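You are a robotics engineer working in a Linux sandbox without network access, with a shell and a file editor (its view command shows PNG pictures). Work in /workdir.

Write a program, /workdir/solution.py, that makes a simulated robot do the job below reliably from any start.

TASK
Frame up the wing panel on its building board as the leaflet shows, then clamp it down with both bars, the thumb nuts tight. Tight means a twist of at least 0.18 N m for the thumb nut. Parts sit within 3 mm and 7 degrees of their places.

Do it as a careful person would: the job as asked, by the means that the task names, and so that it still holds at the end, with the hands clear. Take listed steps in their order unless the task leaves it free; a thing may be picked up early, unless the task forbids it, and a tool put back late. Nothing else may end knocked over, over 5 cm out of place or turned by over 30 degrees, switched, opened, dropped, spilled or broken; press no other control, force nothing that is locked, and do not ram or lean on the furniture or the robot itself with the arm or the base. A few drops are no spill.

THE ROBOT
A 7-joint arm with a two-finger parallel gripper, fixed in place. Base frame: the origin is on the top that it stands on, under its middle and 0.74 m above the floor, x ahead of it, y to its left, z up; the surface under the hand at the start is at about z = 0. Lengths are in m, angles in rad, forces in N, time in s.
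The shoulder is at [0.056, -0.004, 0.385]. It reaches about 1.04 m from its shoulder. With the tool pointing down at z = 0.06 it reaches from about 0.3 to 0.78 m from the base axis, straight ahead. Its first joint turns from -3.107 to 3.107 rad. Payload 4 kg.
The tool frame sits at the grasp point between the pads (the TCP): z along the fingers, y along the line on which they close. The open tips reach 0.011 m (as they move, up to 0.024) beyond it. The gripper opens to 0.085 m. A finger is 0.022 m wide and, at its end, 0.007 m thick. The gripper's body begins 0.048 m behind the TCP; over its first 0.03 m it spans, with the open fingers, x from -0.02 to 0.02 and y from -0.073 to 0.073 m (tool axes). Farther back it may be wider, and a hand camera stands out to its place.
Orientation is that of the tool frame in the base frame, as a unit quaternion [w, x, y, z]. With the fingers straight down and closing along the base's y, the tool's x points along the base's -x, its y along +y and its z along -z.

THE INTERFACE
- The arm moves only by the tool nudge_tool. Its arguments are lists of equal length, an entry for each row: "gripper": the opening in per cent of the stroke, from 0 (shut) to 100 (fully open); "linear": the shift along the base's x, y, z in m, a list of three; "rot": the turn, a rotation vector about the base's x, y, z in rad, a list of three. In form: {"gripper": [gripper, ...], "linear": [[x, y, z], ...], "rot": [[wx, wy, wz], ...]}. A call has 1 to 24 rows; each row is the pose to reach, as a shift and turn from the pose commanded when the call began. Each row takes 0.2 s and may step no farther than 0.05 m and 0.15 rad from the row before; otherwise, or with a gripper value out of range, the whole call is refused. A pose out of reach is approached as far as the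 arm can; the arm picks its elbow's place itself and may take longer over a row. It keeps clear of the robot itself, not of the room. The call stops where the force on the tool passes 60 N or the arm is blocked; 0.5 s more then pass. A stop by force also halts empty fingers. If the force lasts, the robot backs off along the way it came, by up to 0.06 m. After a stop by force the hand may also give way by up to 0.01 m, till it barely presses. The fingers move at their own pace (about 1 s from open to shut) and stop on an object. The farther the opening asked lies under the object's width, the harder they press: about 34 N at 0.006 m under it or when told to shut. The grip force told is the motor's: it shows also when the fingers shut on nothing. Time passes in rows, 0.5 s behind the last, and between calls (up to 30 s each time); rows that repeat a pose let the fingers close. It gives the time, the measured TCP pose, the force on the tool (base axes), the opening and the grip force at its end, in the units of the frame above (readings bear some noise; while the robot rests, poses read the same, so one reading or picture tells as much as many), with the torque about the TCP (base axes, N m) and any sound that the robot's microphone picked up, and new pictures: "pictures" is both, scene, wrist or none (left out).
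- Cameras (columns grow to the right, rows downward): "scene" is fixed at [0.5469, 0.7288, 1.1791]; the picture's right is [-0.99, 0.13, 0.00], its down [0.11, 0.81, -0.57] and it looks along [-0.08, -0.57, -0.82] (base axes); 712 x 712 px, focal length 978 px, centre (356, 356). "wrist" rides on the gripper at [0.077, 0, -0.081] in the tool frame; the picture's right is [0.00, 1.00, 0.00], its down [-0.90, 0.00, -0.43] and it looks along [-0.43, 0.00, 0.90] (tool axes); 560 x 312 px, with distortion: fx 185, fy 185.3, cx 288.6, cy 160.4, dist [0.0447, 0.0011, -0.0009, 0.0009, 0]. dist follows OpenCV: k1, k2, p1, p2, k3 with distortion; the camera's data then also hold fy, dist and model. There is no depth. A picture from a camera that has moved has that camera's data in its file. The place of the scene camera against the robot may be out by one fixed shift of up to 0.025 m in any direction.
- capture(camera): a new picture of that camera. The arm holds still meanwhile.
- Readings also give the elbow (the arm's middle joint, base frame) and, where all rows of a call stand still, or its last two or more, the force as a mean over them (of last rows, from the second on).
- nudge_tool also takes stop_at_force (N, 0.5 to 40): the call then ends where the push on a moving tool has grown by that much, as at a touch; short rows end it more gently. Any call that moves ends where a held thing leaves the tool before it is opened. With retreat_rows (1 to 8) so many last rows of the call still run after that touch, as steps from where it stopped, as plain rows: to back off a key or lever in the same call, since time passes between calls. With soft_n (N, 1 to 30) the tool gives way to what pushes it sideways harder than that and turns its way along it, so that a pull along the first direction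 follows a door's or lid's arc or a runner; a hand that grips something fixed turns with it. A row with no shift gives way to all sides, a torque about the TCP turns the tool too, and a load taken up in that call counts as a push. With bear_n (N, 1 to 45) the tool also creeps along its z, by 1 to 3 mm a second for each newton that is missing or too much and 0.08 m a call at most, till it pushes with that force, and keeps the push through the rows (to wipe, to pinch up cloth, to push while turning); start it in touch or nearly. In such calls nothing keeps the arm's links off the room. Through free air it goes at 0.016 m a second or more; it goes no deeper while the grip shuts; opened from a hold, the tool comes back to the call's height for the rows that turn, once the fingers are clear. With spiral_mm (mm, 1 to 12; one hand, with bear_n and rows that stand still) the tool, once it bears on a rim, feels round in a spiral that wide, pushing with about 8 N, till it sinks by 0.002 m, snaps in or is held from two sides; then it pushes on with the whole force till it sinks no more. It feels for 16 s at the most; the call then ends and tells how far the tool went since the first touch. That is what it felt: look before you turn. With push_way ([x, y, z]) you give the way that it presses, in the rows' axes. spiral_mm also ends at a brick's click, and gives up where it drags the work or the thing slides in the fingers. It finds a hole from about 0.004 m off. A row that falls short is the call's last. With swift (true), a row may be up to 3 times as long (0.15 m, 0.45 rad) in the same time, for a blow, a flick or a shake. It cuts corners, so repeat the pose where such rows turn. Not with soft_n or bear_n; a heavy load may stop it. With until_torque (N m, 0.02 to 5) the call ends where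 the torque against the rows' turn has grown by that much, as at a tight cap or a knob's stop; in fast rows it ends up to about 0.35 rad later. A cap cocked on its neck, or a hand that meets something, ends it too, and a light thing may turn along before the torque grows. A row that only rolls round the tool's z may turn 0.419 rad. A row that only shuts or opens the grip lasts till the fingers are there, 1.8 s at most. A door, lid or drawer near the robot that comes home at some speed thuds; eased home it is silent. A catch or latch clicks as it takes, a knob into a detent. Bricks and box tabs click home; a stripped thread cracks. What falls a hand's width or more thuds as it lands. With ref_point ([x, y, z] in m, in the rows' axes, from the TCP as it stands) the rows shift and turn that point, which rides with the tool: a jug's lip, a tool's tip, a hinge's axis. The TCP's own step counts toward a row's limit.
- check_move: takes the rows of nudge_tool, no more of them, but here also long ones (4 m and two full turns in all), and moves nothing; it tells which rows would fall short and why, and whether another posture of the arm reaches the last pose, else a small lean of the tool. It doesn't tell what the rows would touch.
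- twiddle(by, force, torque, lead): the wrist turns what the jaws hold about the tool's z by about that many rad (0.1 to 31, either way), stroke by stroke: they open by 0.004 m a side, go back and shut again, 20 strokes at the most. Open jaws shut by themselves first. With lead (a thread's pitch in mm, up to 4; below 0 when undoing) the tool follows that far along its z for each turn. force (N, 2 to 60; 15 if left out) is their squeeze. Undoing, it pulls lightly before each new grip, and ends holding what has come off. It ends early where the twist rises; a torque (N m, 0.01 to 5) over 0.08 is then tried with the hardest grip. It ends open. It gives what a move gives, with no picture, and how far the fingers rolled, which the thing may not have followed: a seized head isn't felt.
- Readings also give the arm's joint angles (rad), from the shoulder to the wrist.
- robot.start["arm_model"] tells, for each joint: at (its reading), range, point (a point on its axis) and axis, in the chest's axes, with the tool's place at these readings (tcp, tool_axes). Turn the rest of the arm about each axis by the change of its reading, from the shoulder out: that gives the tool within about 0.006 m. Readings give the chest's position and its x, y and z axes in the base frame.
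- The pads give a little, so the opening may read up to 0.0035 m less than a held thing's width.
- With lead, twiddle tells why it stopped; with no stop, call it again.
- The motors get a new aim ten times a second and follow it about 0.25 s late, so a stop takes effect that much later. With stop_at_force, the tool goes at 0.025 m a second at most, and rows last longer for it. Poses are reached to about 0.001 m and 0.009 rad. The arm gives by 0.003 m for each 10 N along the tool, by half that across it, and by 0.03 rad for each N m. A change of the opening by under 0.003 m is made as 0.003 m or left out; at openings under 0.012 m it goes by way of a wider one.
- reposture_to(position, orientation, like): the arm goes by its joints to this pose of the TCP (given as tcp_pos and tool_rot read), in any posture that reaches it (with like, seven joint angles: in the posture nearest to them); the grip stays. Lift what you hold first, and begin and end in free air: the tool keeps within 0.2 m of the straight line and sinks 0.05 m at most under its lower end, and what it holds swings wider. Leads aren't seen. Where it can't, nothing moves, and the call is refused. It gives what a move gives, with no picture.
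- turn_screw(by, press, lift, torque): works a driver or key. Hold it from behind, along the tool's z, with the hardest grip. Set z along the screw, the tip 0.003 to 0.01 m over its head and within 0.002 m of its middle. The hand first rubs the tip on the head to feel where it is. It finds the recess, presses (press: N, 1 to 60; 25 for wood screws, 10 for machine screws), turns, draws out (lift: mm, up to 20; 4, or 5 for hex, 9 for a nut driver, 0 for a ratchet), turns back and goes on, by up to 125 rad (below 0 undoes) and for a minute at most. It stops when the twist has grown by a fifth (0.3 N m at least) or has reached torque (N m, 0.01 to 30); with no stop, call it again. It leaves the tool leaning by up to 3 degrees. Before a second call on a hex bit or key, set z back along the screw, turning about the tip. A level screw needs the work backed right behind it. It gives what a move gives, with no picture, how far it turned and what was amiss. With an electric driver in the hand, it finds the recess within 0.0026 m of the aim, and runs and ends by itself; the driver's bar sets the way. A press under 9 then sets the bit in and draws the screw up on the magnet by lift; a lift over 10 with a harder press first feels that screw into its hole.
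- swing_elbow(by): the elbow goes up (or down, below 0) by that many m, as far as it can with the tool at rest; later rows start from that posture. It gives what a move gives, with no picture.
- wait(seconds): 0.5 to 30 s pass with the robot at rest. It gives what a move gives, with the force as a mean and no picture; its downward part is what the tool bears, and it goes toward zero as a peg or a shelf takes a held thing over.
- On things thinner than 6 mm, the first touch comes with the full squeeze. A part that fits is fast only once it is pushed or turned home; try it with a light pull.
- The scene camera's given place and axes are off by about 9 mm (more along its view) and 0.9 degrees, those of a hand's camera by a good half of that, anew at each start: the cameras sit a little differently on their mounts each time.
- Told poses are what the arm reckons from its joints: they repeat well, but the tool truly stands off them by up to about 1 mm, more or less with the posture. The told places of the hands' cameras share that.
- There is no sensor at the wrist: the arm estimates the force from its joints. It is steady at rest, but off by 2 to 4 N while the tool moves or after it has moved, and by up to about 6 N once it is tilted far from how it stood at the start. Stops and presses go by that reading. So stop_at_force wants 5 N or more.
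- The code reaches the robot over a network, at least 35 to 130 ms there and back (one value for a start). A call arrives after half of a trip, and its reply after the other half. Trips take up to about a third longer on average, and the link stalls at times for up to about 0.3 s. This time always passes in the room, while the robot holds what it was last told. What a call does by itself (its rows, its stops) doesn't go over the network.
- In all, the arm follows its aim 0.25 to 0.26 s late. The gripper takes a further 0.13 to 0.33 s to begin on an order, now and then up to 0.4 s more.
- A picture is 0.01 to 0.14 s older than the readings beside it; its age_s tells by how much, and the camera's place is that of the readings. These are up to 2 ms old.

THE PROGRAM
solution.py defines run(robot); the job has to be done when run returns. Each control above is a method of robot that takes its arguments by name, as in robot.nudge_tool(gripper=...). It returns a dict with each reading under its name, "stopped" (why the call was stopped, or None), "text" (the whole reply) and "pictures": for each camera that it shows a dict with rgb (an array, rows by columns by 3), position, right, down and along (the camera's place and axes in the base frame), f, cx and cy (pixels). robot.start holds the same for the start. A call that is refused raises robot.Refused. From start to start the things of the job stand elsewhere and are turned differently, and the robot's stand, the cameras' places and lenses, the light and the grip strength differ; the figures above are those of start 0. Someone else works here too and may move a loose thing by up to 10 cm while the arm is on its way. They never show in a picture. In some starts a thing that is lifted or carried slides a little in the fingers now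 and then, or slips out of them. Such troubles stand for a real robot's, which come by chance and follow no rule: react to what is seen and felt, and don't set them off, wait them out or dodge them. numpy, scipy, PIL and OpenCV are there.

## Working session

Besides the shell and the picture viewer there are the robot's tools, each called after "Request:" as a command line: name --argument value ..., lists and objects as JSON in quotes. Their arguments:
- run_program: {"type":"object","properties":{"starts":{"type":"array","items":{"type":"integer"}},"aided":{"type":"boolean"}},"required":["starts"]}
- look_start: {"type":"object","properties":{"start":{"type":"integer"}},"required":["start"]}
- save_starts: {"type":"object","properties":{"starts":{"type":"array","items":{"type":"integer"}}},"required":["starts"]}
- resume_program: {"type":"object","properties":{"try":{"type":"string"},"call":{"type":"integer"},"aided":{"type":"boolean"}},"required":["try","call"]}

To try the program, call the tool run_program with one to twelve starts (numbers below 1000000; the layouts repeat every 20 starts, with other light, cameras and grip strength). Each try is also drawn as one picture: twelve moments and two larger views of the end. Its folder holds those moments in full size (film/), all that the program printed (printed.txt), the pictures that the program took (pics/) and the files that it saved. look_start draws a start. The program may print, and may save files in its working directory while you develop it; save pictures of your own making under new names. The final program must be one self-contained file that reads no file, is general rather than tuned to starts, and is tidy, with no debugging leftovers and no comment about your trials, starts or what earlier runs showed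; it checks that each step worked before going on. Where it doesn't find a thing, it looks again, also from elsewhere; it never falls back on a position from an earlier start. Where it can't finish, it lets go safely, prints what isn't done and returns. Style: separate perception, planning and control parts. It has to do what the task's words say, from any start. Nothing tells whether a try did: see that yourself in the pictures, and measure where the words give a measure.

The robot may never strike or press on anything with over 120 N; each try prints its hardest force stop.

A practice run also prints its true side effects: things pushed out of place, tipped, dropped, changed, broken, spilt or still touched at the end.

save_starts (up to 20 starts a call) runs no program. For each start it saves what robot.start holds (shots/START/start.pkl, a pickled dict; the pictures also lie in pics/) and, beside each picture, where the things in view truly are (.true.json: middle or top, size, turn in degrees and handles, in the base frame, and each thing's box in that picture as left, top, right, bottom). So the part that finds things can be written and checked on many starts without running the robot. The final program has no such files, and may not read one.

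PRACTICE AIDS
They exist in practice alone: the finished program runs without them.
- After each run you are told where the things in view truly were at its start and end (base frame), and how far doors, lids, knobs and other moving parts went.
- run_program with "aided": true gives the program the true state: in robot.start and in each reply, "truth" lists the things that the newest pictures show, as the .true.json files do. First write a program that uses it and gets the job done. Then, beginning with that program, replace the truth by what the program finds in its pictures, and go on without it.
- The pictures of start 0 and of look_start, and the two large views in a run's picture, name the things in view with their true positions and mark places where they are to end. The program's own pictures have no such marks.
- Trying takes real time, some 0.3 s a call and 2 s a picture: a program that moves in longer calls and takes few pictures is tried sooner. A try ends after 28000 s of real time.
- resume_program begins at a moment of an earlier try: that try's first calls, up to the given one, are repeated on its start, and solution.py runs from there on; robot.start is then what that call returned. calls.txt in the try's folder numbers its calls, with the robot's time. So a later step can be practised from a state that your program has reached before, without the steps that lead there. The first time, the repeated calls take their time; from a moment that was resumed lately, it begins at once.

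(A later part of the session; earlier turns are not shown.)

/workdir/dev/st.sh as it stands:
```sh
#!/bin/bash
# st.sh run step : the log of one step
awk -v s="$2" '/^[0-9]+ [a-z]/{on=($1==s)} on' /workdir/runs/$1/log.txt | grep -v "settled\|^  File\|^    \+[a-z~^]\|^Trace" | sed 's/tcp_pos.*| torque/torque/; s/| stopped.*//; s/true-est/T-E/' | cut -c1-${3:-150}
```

```bash
cd /workdir/dev; for n in 111 137; do echo == $n; ./st.sh 036_start$n 13 170 | grep -v "settled\|CLEARING"; done; grep "  review" ../runs/036_start137/log.txt;  echo == 119; ./st.sh 036_start119 13 170 | grep -v "settled\|CLEARING" | (head -24; echo ...; tail -16); echo == 112;  ./st.sh 036_start112 10 170 | grep -v "settled\|CLEARING"; ./st.sh 036_start112 12 170 | grep -v "settled\|CLEARING"
```

```text
== 111
13 leading edge call 319 t 435.4
   grasp [-20.2 150.2 17.8] [4.0 -0.0 18.2 -180.0 0.0 0.0 17.0 0.0]
   fit take_aim #95 0.70 50 [0.0 0.3 0.0 -0.0 0.0 -0.1] 
   touch [0.1 -0.2 0.1] [0.6 0.3 -0.3]  call 326
   shut 5.9
   touch [0.1 -0.2 2.4] [0.1 0.3 6.5]  call 332
   fit locate #100 0.64 103 [-20.2 -53.6 24.0 0.0 0.0 -0.1] stance 0 
   fit locate #108 0.81 69 [-17.5 -51.5 21.4 -30.5 -0.2 0.1] stance 0 
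   SEARCH [-17.5 -51.5 21.4 -30.5 -0.2 0.1]
   misfit 13.1 x [2.5 2.5 -1.9 -30.5 -0.2 0.1] | seat 
   grasp [-17.5 -51.5 21.4] [4.0 -0.0 18.2 -179.9 -27.5 -0.2 10.0 15.0]
   fit take_aim #109 0.92 36 [-0.0 -0.5 -0.0 0.0 -0.0 -0.2] 
   touch [-0.8 0.1 0.1] [2.1 -0.2 1.9]  call 365
   shut 6.7
   touch [-0.5 0.4 3.5] [-0.9 1.2 6.9]  call 370
   fit locate #114 0.68 108 [-31.0 -51.4 24.0 149.0 0.5 -1.0] stance 2 
   misfit 63.9 x [-11.0 2.6 0.8 149.0 0.5 -1.0] | seat 
   grasp [-31.0 -51.4 24.0] [12.0 0.0 -18.1 -179.6 -28.0 0.7 10.5 27.0]
   fit take_aim #115 0.91 39 [-0.0 0.2 0.0 0.0 0.0 0.1] 
   touch [-0.3 -0.2 -0.3] [3.0 0.3 -1.5]  call 385
   shut 6.7
   WAY tumble
   fit locate #120 0.96 221 [-184.3 -164.8 5.6 0.0 0.0 -179.1] stance 0 
   misfit 530.9 x [-164.3 -110.8 -17.7 0.0 0.0 -179.1] | seat 
   grasp [-184.3 -164.8 5.6] [4.8 0.0 18.6 -179.1 0.0 -2.5 17.0 0.0]
   fit take_aim #121 0.88 63 [0.0 0.1 -0.0 -0.0 -0.1 -0.2] 
   touch [0.1 0.1 0.2] [0.9 0.3 0.7]  call 406
   shut 5.9
   touch [0.7 0.5 4.2] [0.9 1.1 0.5] stop call 416
   fit locate #126 0.81 149 [-19.3 -55.0 24.2 0.0 0.0 -0.1] stance 0 
   misfit 2.1 x [0.7 -1.0 0.9 0.0 0.0 -0.1] | seat 
== 137
13 leading edge call 328 t 449.5
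   grasp [-19.8 151.6 16.1] [4.0 0.0 18.2 0.0 -0.0 0.0 17.0 0.0]
   fit take_aim #95 0.81 51 [0.0 -1.5 0.0 -0.0 -0.0 -0.0] 
   touch [-0.5 0.8 -0.0] [-2.5 -0.9 0.8]  call 334
   shut 6.1
   touch [0.5 0.1 0.8] [-1.4 -1.6 4.5]  call 342
   fit locate #100 0.60 89 [-19.6 -53.8 23.8 0.0 -0.0 -0.1] stance 0 
   fit locate #108 0.83 72 [-20.7 -51.9 21.6 -22.7 0.2 -0.1] stance 0 
   SEARCH [-20.7 -51.9 21.6 -22.7 0.2 -0.1]
   misfit 9.7 x [-0.7 2.1 -1.6 -22.7 0.2 -0.1] | seat 
   grasp [-20.7 -51.9 21.6] [4.0 0.0 18.2 -0.1 -22.7 0.2 17.0 0.0]
   fit take_aim #109 0.70 28 [-0.0 0.6 -0.0 0.0 -0.0 0.0] 
   touch [0.3 1.1 1.2] [-2.0 -0.8 4.0]  call 376
   shut 6.8
   touch [0.1 -0.3 2.7] [-1.2 -1.8 6.6]  call 382
   fit locate #114 0.58 87 [-16.9 -53.7 23.9 -0.0 -0.3 0.2] stance 0 
   fit locate #122 0.73 69 [-17.2 -53.0 22.9 0.0 -1.3 -0.4] stance 0 
   SEARCH [-17.2 -53.0 22.9 0.0 -1.3 -0.4]
   misfit 5.6 x [2.8 1.0 -0.4 0.0 -1.3 -0.4] | seat 
   grasp [-17.2 -53.0 22.9] [4.0 0.0 18.2 -0.4 -0.0 -1.3 17.0 0.0]
   fit take_aim #123 0.62 30 [0.0 -1.4 0.0 -0.0 -0.0 0.1] 
   touch [-0.2 0.4 -0.7] [-0.6 -1.9 0.3]  call 414
   shut 6.1
   touch [1.1 -0.0 1.8] [-1.3 -4.5 6.7]  call 420
   fit locate #128 0.60 89 [-19.6 -53.8 24.0 -0.0 0.0 -0.1] stance 0 
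   fit locate #136 0.71 63 [-18.7 -53.3 22.8 0.0 0.6 0.2] stance 0 
   SEARCH [-18.7 -53.3 22.8 0.0 0.6 0.2]
   misfit 3.0 x [1.3 0.7 -0.5 0.0 0.6 0.2] | seat 
   review main spar 0.98 187 [-0.1 0.2 -0.2 -0.0 0.0 0.0] 
   review rear spar 0.92 235 [0.6 0.1 0.9 -0.0 -0.0 0.0] 
   review trailing edge 0.73 219 [0.1 0.4 1.1 -0.0 -0.0 0.0] 
   review root rib 0.97 63 [-0.9 -0.4 -1.2 -0.0 -0.0 0.2] 
   review root rib 0.90 96 [0.4 -0.1 0.2 -0.0 -0.0 -0.9] 
   review wing rib 0.83 228 [-0.2 -0.3 -0.2 -0.0 -0.0 -0.6] 
   review wing rib 0.84 264 [0.0 -0.5 0.2 -0.0 -0.0 -0.7] 
   review wing rib 0.85 272 [0.2 -0.4 0.2 -0.0 -0.0 -0.7] 
   review wing rib 0.91 287 [0.1 -0.7 -0.1 -0.0 -0.0 -0.8] 
   review wing rib 0.92 291 [-0.0 -0.9 0.1 -0.0 -0.0 -0.7] 
   review wing rib 0.86 267 [-0.3 -0.2 0.0 -0.0 0.0 -0.9] 
   review wing rib 0.87 146 [-0.5 -0.5 1.7 -0.0 -0.0 -0.7] 
   review wing rib 0.80 108 [0.1 -0.1 -1.7 -0.0 -0.0 -0.8] 
   review leading edge 0.94 258 [0.4 3.1 1.3 -14.3 -0.1 -0.1] 
   review top stringer 0.99 223 [0.3 0.0 0.7 0.0 -0.0 0.1] 
   review tip block 0.83 157 [-0.1 -0.6 0.2 0.0 0.0 -0.8] 
   review bar 0.89 308 [0.4 0.3 0.5 0.0 0.0 -0.1] 
   review bar 0.88 401 [0.2 0.0 0.3 -0.0 0.0 0.1] 
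   review thumb nut 0.90 96 [0.1 -0.2 1.0 0.0 0.0 0.1] 
   review thumb nut 0.86 118 [-0.0 0.2 0.5 0.0 0.0 0.1] 
== 119
13 leading edge call 329 t 459.0
   fit locate #102 0.66 33 [-21.8 -9.9 14.8 90.0 0.2 0.2] stance 3 
   SEARCH [-21.8 -9.9 14.8 90.0 0.2 0.2]
   DRAG balks 0 (array([-21.8, -4.7, 40.3]), array([-0.1, 18.0])) (array([-21.8, -4.7, 40.3]), array([9.0, 0.0])) (array([-51.9, -0.3, 42.4]), array([0.0, -6.0])) (array(
   touch [0.6 0.1 1.1] [0.6 -1.5 2.4]  call 348
   shut 0.0
   WAY drag
   fit locate #107 0.84 31 [-17.3 7.7 9.2 -90.0 -0.1 -0.1] stance 1 
   fit locate #115 0.93 38 [-0.8 30.1 25.8 -138.4 -0.4 -0.5] stance 2 
   fit locate #119 0.60 36 [-7.3 -8.6 15.1 -90.0 -0.1 0.1] stance 1 
   fit locate #123 0.71 36 [-19.2 -8.8 15.3 -90.0 -0.1 0.1] stance 1 
   SEARCH [-19.2 -8.8 15.3 -90.0 -0.1 0.1]
   misfit 61.2 x [0.8 45.2 -7.9 -90.0 -0.1 0.1] | seat 
   DRAG balks 1 (array([-19.2, -3.5, 40.8]), array([-0.0, 18.0])) (array([-19.2, 0.9, 42.8]), array([0.0, -9.0])) (array([-19.2, -3.5, 40.8]), array([9.0, 0.0])) (array([
   touch [1.0 0.1 0.4] [0.7 -1.1 1.3] stop call 396
   shut 0.0
   WAY drag
   fit locate #128 0.61 36 [-20.1 10.6 14.5 -90.0 0.0 0.0] stance 1 
   fit locate #136 0.65 31 [-8.2 -9.7 14.7 105.6 0.4 0.3] stance 3 
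   fit locate #140 0.52 38 [29.2 -8.8 15.1 -90.0 -0.3 0.3] stance 1 
   fit locate #144 0.78 36 [-18.2 -9.6 14.5 90.0 0.3 0.3] stance 3 
   SEARCH [-18.2 -9.6 14.5 90.0 0.3 0.3]
   misfit 60.4 x [1.8 44.4 -8.7 90.0 0.3 0.3] | seat 
   DRAG balks 2 (array([-18.3, -4.3, 40.0]), array([-0.1, 18.0])) (array([-48.3, -4.5, 40.0]), array([-9.0, -0.1])) (array([-18.3, 0.1, 42.0]), array([0.0, -6.0])) (array
...
21.2 -8.4 15.1 -90.0 -0.1 0.1] stance 1 
   fit locate #254 0.57 31 [-14.8 -9.4 14.4 0.1 -143.4 -108.7] stance 3 
   fit locate #262 0.40 27 [0.7 -8.8 14.9 90.0 0.0 0.0] stance 3 
   fit locate #314 0.91 51 [-19.4 151.9 12.4 0.0 -0.0 -0.0] stance 0 
   SEARCH [-19.4 151.9 12.4 0.0 -0.0 -0.0]
   misfit 274.9 x [0.6 205.9 -10.9 0.0 -0.0 -0.0] | seat 
   grasp [-19.4 151.9 12.4] [4.0 -0.0 18.2 180.0 0.0 -0.0 17.0 0.0]
   fit take_aim #315 0.30 3 [-0.0 -1.1 -0.0 -0.0 0.0 -0.1] 
   touch [0.5 -0.0 -0.2] [2.2 -0.7 -0.2]  call 849
   shut 5.9
   touch [0.2 -0.5 -0.1] [0.1 -1.1 1.1]  call 857
   fit locate #320 0.89 141 [-20.6 -53.5 23.9 0.0 -0.0 0.1] stance 0 
   misfit 1.3 x [-0.6 0.5 0.7 0.0 -0.0 0.1] | seat 
== 112
10 wing rib call 331 t 455.9
   grasp [351.9 30.4 17.8] [-0.0 4.0 21.1 90.0 -0.0 -0.0 14.0 0.0]
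   fit take_aim #104 0.96 71 [0.1 -1.4 -0.0 0.0 0.0 -0.0] 
   touch [-0.4 0.1 0.1] [1.3 -0.4 2.5]  call 337
   shut 2.6
   ! nudge_tool stopped in row 5: the held thing left the tool; the commanded pose is now the measured one 
   DROPPED the part slipped out of the fingers call 339
   shut 0.0
   fit locate #107 0.23 40 [322.6 32.2 75.5 0.0 -0.0 -1.1] stance 0 
   fit locate #113 0.90 133 [351.8 29.8 17.9 0.0 -0.0 0.1] stance 0 
   SEARCH [351.8 29.8 17.9 0.0 -0.0 0.1]
   misfit 366.1 x [272.8 29.8 -9.6 0.0 -0.0 0.1] | seat 
   grasp [351.8 29.8 17.9] [-0.0 4.0 21.1 90.1 0.0 -0.0 14.0 0.0]
   fit take_aim #114 0.97 72 [-0.2 -1.5 -0.0 0.0 0.0 -0.0] 
   touch [-0.0 0.3 -0.2] [2.0 -1.7 2.1]  call 362
   shut 2.6
   held #115 [0.0 1.4 -0.0 0.0 -0.0 -0.0] 
   touch [0.0 -0.1 2.2] [0.3 0.5 8.7]  call 368
   fit locate #118 0.92 157 [79.4 1.2 28.0 -0.0 0.0 -0.1] stance 0 
   misfit 1.8 x [0.4 1.2 0.5 -0.0 0.0 -0.1] | seat 
12 wing rib call 392 t 528.9
   DRAG balks 0 (array([215.8, 39.0, 41.2]), array([9.0, 0.0])) (array([215.8, 39.0, 41.2]), array([-0.0, 72.0])) (array([215.8, 54.0, 41.2]), array([0.0, -24.0])) (array
   touch [-0.4 0.2 5.5] [2.0 -2.0 2.8] stop call 394
   shut 0.0
   WAY drag
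   fit locate #126 0.90 100 [219.9 24.2 1.8 1.9 90.0 -1.9] stance 3 
   misfit 98.5 x [64.9 24.2 -25.7 1.9 90.0 -1.9] | seat 
   DRAG balks 1
   WAY drag
 GAVEUP Trouble('the wing rib is stuck where the fingers cannot get at it')
   shut 0.0
```

```bash
cd /workdir/dev; for n in 111 119; do echo == $n; ./st.sh 036_start$n 15 150 | grep -v "settled\|CLEARING\|take_aim"; done
```

```text
== 111
15 tip block call 452 t 627.2
   grasp [260.0 169.8 16.8] [-0.0 22.9 24.0 90.5 -2.5 -0.0 48.1 0.0]
   touch [0.4 0.0 -0.1] [-0.1 1.0 0.5]  call 460
   shut 35.9
   held #134 NONE
   touch [0.6 0.5 8.2] [0.9 -0.3 -0.4] stop call 465
   DROPPED the part has tilted in the fingers call 467
   fit locate #137 0.96 262 [260.8 169.9 16.8 -0.0 -0.0 -0.3] stance 0 
   misfit 247.5 x [81.4 166.5 -10.2 -0.0 -0.0 -0.3] | seat 
   grasp [260.8 169.9 16.8] [-0.0 22.9 24.0 89.7 -2.5 0.0 48.1 0.0]
   touch [0.3 0.1 -0.6] [1.5 -0.8 0.3]  call 481
   shut 35.9
   held #139 NONE
   touch [-0.1 0.4 8.0] [3.2 0.7 -0.5] stop call 486
   DROPPED the part has tilted in the fingers call 488
   fit locate #142 0.97 264 [261.1 170.4 16.7 -0.0 -0.0 -1.1] stance 0 
   misfit 248.3 x [81.7 167.0 -10.3 -0.0 -0.0 -1.1] | seat 
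   grasp [261.1 170.4 16.7] [-0.0 22.9 24.0 88.9 -2.5 0.0 48.1 0.0]
   touch [0.5 -0.3 -0.2] [0.3 0.2 -0.6]  call 498
   shut 35.9
   held #144 [-0.0 -0.6 0.0 -0.0 0.0 -0.2] 
   touch [0.3 0.4 0.4] [1.2 1.2 -1.1]  call 508
   fit locate #147 0.73 80 [179.4 3.3 26.8 -0.0 -0.0 0.1] stance 0 
   misfit 0.4 x [0.0 -0.1 -0.2 -0.0 -0.0 0.1] | seat 
== 119
15 tip block call 892 t 1354.9
   grasp [262.6 170.3 16.7] [-0.0 22.9 24.0 90.0 -2.5 -0.0 48.1 0.0]
   touch [0.3 0.1 0.3] [1.7 -1.1 0.0]  call 899
   shut 35.9
   held #328 [0.2 -0.8 0.0 -0.0 0.0 -0.4] 
   touch [0.5 0.0 0.8] [2.2 -1.5 0.3]  call 906
   fit locate #331 0.94 161 [183.1 3.8 31.7 -0.1 16.1 0.4] stance 0 
   misfit 8.0 x [3.7 0.4 4.7 -0.1 16.1 0.4] | seat 
   grasp [183.1 3.8 31.7] [-0.0 22.9 24.0 90.8 -2.7 16.1 48.1 10.0]
   touch [-0.1 0.2 0.5] [0.7 -0.4 0.1]  call 919
   shut 35.6
   touch [0.0 -0.1 8.9] [1.7 -1.4 0.4] stop call 923
   shut 0.0
   WAY stand_up
   fit locate #335 0.96 262 [479.9 153.0 6.3 0.0 -0.0 -128.2] stance 0 
   misfit 448.5 x [300.5 149.6 -20.7 0.0 -0.0 -128.2] | seat 
   grasp [479.9 153.0 6.3] [-0.0 22.9 24.0 -38.2 1.5 2.0 48.1 0.0]
   touch [0.4 -0.5 -0.4] [2.1 -0.3 0.7]  call 940
   ! nudge_tool stopped in row 2: the held thing left the tool; the commanded pose is now the measured one 
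   DROPPED the part slipped out of the fingers call 941
   shut 0.0
   ! nudge_tool stopped in row 2: the held thing left the tool; the commanded pose is now the measured one 
   DROPPED the part slipped out of the fingers call 943
   shut 0.0
   fit locate #339 0.96 236 [487.5 163.1 5.8 -0.0 0.0 -134.3] stance 0 
   misfit 463.6 x [308.1 159.7 -21.2 -0.0 0.0 -134.3] | seat 
   grasp [487.5 163.1 5.8] [-0.0 22.9 24.0 -44.3 1.7 1.8 48.1 0.0]
   touch [-0.3 0.0 -0.4] [1.9 -0.6 1.7]  call 957
   shut 35.9
   held #341 [0.5 -0.5 0.0 -0.0 -0.0 -0.4] 
   touch [0.0 0.3 -0.2] [1.5 -0.9 0.9]  call 966
   fit locate #344 0.86 143 [181.5 4.6 31.4 -0.2 17.0 0.7] stance 0 
   misfit 7.3 x [2.1 1.2 4.4 -0.2 17.0 0.7] | seat 
   grasp [181.5 4.6 31.4] [-0.0 22.9 24.0 91.1 -2.9 16.9 48.1 0.0]
   touch [0.5 0.2 -0.1] [2.1 -1.0 -0.2]  call 978
   shut 36.5
   held #346 [0.3 -0.9 0.0 -0.0 0.0 -0.6] 
   touch [1.0 0.5 0.3] [1.8 -0.8 0.5]  call 990
   fit locate #349 0.90 147 [182.0 4.6 31.7 -0.4 17.0 -0.3] stance 0 
   misfit 7.3 x [2.6 1.2 4.7 -0.4 17.0 -0.3] | seat 
   grasp [182.0 4.6 31.7] [-0.0 22.9 24.0 90.0 -2.8 17.0 48.1 0.0]
   touch [0.1 0.9 0.2] [1.1 -0.4 0.9]  call 1004
   shut 35.9
   held #351 [0.2 -0.0 0.0 -0.0 0.0 -0.8] 
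   touch [-0.1 0.4 -0.4] [1.5 -0.8 2.3]  call 1013
   fit locate #354 0.87 144 [181.6 4.1 31.9 -0.1 16.8 0.2] stance 0 
   misfit 7.2 x [2.2 0.7 4.9 -0.1 16.8 0.2] | seat 
   grasp [181.6 4.1 31.9] [-0.0 22.9 24.0 90.6 -2.6 16.7 48.1 0.0]
   touch [-0.4 -0.4 -0.8] [1.4 -0.7 1.5]  call 1027
   shut 36.5
   held #356 [-0.2 -0.4 0.0 -0.0 0.0 -1.1] 
   touch [-0.3 -0.2 0.6] [1.3 -0.9 -0.2]  call 1039
   fit locate #359 0.83 135 [181.3 3.7 32.0 0.2 18.8 0.7] stance 0 
   misfit 8.1 x [1.9 0.3 5.0 0.2 18.8 0.7] | seat 
   grasp [181.3 3.7 32.0] [-0.0 22.9 24.0 91.1 -2.5 18.7 48.1 0.0]
   touch [-0.1 0.1 0.5] [1.2 -0.6 0.3]  call 1050
   shut 35.9
   held #361 [0.4 -0.5 0.0 -0.0 0.0 -0.5] 
   touch [-0.5 0.3 0.0] [1.6 0.0 -0.5]  call 1061
   fit locate #364 0.90 139 [181.1 4.7 31.9 -0.3 18.2 -1.5] stance 0 
   misfit 7.8 x [1.7 1.3 4.9 -0.3 18.2 -1.5] | seat 
   grasp [181.1 4.7 31.9] [-0.0 22.9 24.0 88.9 -2.6 18.3 48.1 0.0]
   touch [-0.0 -0.2 -0.4] [0.7 0.9 0.1]  call 1073
   shut 36.5
   held #366 [0.2 -0.1 0.0 -0.0 0.0 -0.7] 
   touch [0.0 0.4 -0.2] [1.4 0.0 1.0]  call 1081
   fit locate #369 0.90 149 [182.6 4.8 31.6 -0.1 16.7 -0.6] stance 0 
   misfit 7.7 x [3.2 1.4 4.6 -0.1 16.7 -0.6] | seat 
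   grasp [182.6 4.8 31.6] [-0.0 22.9 24.0 89.8 -2.5 16.7 48.1 10.0]
   touch [-0.4 -0.4 -0.5] [0.4 -0.2 0.7]  call 1095
   shut 36.5
   touch [0.0 -0.1 7.7] [0.8 -0.1 0.2] stop call 1099
   shut 36.5
   WAY stand_up
   fit locate #373 0.92 252 [475.0 144.1 6.0 0.0 -0.0 -125.2] stance 0 
   misfit 437.3 x [295.6 140.7 -21.0 0.0 -0.0 -125.2] | seat 
   grasp [475.0 144.1 6.0] [-0.0 22.9 24.0 -35.2 1.4 2.0 48.1 0.0]
   touch [0.4 -0.4 0.2] [1.7 0.2 0.3]  call 1116
   shut 0.0
   DROPPED the fingers did not shut on the part call 1120
   fit locate #377 0.93 255 [480.1 151.7 6.0 0.0 -0.0 -130.9] stance 0 
   misfit 447.9 x [300.7 148.3 -21.0 0.0 -0.0 -130.9] | seat 
   grasp [480.1 151.7 6.0] [-0.0 22.9 24.0 -40.9 1.6 1.9 48.1 0.0]
   touch [-0.3 -0.6 -1.0] [1.1 -0.7 0.3]  call 1132
   shut 35.9
   held #379 [0.0 -0.8 0.0 -0.0 -0.0 -1.1] 
   touch [0.1 0.6 -0.1] [1.1 0.1 0.2]  call 1143
 RuntimeError('wall clock')
```

```bash
cd /workdir; ls; wc -l src/*.py; cat src/f_lookout.py
```

```text
__pycache__
dev
pics
runs
shots
solution.py
src
start0
tri.py
v
   194 src/a_geometry.py
   255 src/b_kit.py
   644 src/c_perception.py
   425 src/d_planning.py
   143 src/e_control.py
   167 src/f_lookout.py
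   368 src/g_builder.py
    12 src/h_run.py
  2208 total

class Lookout:
    """Takes the camera round, and keeps track of where the parts are."""

    # Looks at the empty board: where along it, the camera's side, and its tilt to that side.
    BOARD_LOOKS = [(-0.1, 180, 0), (0.03, 180, -22), (0.03, 180, 22), (0.1, 135, 0), (0.1, 90, 0),
                   (0, 90, 20), (-0.1, 90, 0), (-0.1, 45, 0), (-0.03, 0, 22), (-0.03, 0, -15),
                   (0.1, 0, 0)]
    # Looks at the table all round the board: where, and the camera's side.
    TABLE_LOOKS = [(0.24, 0.05, 90), (0.33, 0.05, 90), (0.36, -0.03, 0), (0.44, 0.05, 90),
                   (0.44, 0.21, 90), (0.39, 0.32, 0), (0.33, 0.33, 90), (0.32, 0.21, 90),
                   (0.19, 0.21, 90), (0.05, 0.21, 90), (-0.09, 0.21, 90), (-0.22, 0.2, 90),
                   (-0.34, 0.18, 90), (-0.34, 0.05, 90), (-0.24, 0.05, 90)]
    NEAR_SIDE_LOOKS = [(x, -0.08, 90) for x in (-0.5, -0.3, -0.1, 0.1, 0.3, 0.5)]
    TABLE_AREA, SEARCH_AREA = ((0.04, 0.14), (0.52, 0.3)), ((0, 0.07), (0.68, 0.37))
    # The room left to the leaflet until it has been seen: the line of its foot, and its end.
    LEAFLET_ROOM = 0.28, 0.27
    CONVINCING = 0.65

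    def __init__(self, arm):
        self.arm, self.plan = arm, Plan()
        self.parts, self.table_views, self.latest_views = [], [], []

    def view(self):
        return View(self.arm.shoot(), self.arm.calibration)

    def others(self, part):
        return [other for other in self.parts if other is not part]

    def shots_of(self, looks):
        """A shot for each target, heading, tilt and distance that the arm can get to."""
        for target, heading, tilt, distance in looks:
            goal = self.arm.space.viewpoint(np.array(target), heading, np.array(tilt), distance)
            if goal is not None:
                self.arm.straighten()
                with contextlib.suppress(Setback):
                    self.arm.travel(goal)
                yield self.arm.shoot()

    def views_of(self, looks):
        return [View(shot, self.arm.calibration) for shot in self.shots_of(looks)]

    @staticmethod
    def looks_down(spots, turn=0, distance=0.21):
        return [((x, y, 0), (side + turn) * DEG, 0 * Z, distance) for x, y, side in spots]

    def board_looks(self):
        return [((x, 0.01, 0), side * DEG, tilt * DEG * direction((side + 90) * DEG), 0.2)
                for x, side, tilt in self.BOARD_LOOKS]

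    def nook_looks(self):
        """Looks at the table beyond the leaflet's end."""
        foot, end = self.arm.space.leaflet
        return [(end + x, foot + 0.08, side) for x, side in ((0.09, 90), (0.1, 0), (0.2, 45))]

    def find_board(self):
        """The board's rough pose in the base frame, from either camera."""
        arm, start, yaws = self.arm, self.arm.tool, np.arange(0, 360, 4) * DEG
        for rise, turn in ((0, 0), (0.08, 45), (0.12, -45)):
            with contextlib.suppress(Setback):
                arm.follow([raised(start, rise) @ pose(turn=turn * DEG * Z)])
            for picture in map(arm.capture, ("scene", "wrist")):
                if seen := self.plan.search(picture, told_camera(picture), (0.35, 0), 0.45, yaws):
                    board = told_camera(picture) @ inv(seen.camera)
                    return pose((*board[:2, 3], 0), heading_of(board[:3, 0]) * Z)
        raise Trouble("the building board was not found")

    def calibrate(self):
        """Finds the board and the camera's true place; gives the shots that were taken."""
        arm, calibration = self.arm, self.arm.calibration
        calibration.board = self.find_board()
        arm.space = Workspace(arm.chain, calibration.board, self.LEAFLET_ROOM)
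        shots, sightings = [], []
        for shot in self.shots_of([((0, 0, 0), 90 * DEG, 0 * Z, 0.33), *self.board_looks()]):
            shots.append(shot)
            sightings += self.sight_board(shot, 0.03 if sightings else 0.09)
            if sightings:
                calibration.fit(sightings)
                arm.space = Workspace(arm.chain, calibration.board, self.LEAFLET_ROOM)
        if len(sightings) < 6:
            raise Trouble("the building board was not seen well enough")
        for shot in self.shots_of(self.looks_down(self.TABLE_LOOKS)):
            shots.append(shot)
            sightings += self.sight_board(shot, 0.015)
        misses = calibration.fit(sightings)
        calibration.fit([pair for pair, miss in zip(sightings, misses) if miss < 3 * MM])
        calibration.white = self.plan.paper_colour(sightings)
        return shots

    def sight_board(self, shot, radius):
        seen = self.plan.search(shot.picture, self.arm.calibration.camera(shot), (0, 0), radius,
                                np.array([-4, 0, 4]) * DEG, (-0.01, 0, 0.01))
        return [(shot, seen)] if seen else []

    def survey(self):
        """Finds the board, the leaflet and the parts."""
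        arm = self.arm
        views = self.table_views = [View(shot, arm.calibration) for shot in self.calibrate()]
        leaflet = find_leaflet(views, self.LEAFLET_ROOM[0] - 0.03) or self.LEAFLET_ROOM
        arm.space = Workspace(arm.chain, arm.calibration.board, leaflet)
        self.parts = list(filter(self.is_on_table, find_kit(views, *self.TABLE_AREA)))
        if len(self.parts) < len(SEATS):
            views += self.views_of(self.looks_down(self.nook_looks()))
            self.parts = list(filter(self.is_on_table, find_kit(views, *self.TABLE_AREA)))
        for part in self.parts:
            part.pose = rest_fit(part, best_views(part, views, 9), self.others(part), 2 * MM).part.pose
        arm.space.plates, arm.space.rails = racks_under(self.parts)

    def sightings(self, lost, known):
        """What looks like a lost part, other than the known ones: first near it, then all over."""
        views, near = list(self.latest_views), lost.middle
        for radius in (0.05, 0.13):
            spots = [near + radius * direction(angle * DEG) for angle in (0, 90, 180, 270)]
            views += self.views_of(self.looks_down((x, y, 90) for x, y, _ in spots))
            yield from find_strays(lost, views, known, near[:2], (0.34, 0.26))
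        for turn, distance in ((0, 0.21), (45, 0.26)):
            spots = self.nook_looks() + self.TABLE_LOOKS + self.NEAR_SIDE_LOOKS
            views += self.views_of(self.looks_down(spots, turn, distance))
            yield from find_strays(lost, views, known, *self.SEARCH_AREA)

    def search(self, lost, known):
        """Finds a part like a lost one that is not among the known ones."""
        for sighting in filter(self.is_on_table, self.sightings(lost, known)):
            if found := self.confirm(sighting, known):
                return found
        raise Trouble(f"no {lost.kind.name} was found")

    def confirm(self, guess, others, views=()):
        """Looks closely at where a part is thought to be; gives it as it is there, or None."""
        self.latest_views = [*views, *self.inspect(guess)]
        fit = refit(guess, self.latest_views, others, self.arm.space.clutter(others).ground)
        return fit.part if worth_of(fit) > self.CONVINCING and is_possible(fit.part, others) else None

    def is_on_table(self, part):
        return self.arm.space.is_on_table(part.middle)

    def inspect(self, part):
        """Views of a part from both sides, at both ends if it is long."""
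        kind = part.kind
        along = unit(part.axis * FLAT)
        along *= np.sign(along @ self.arm.tool[:3, 0]) or 1
        reach = kind.length / 2 - 0.02
        looks = ([(reach, 1), (reach, -1), (-reach, -1), (-reach, 1)] if kind.is_long else
                 [(0, 1), (0, -1)])
        return self.views_of((part.middle + shift * along + side * 0.09 * np.cross(Z, along),
                              heading_of(along), 0 * Z, 0.17) for shift, side in looks)

    def locate(self, part):
        """Finds out where a part is now, by looking where it should be, and then further afield.

        A part that the fingers keep missing is looked for afresh in any case.
        """
        others = self.others(part)
        part.level_axis()
        found = self.confirm(part, others, [self.view()])
        part.pose = (found if found and part.balks % 3 < 2 else self.search(part, others)).pose

    def clearings(self, part):
        """A few bare spots on the table where a part can be laid, as frames with x along it."""
        half_size = part.kind.length / 2 + 15 * MM, 35 * MM
        for looks in ([], self.NEAR_SIDE_LOOKS):
            self.table_views += self.views_of(self.looks_down(looks))
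            spots = self.arm.space.clearings(part.kind, self.others(part))
            bare = (spot for spot in spots if is_bare(self.table_views, spot, half_size))
            if found := list(itertools.islice(bare, 4)):
                return found
        raise Trouble(f"there is no room to lay the {part.kind.name} down")
```

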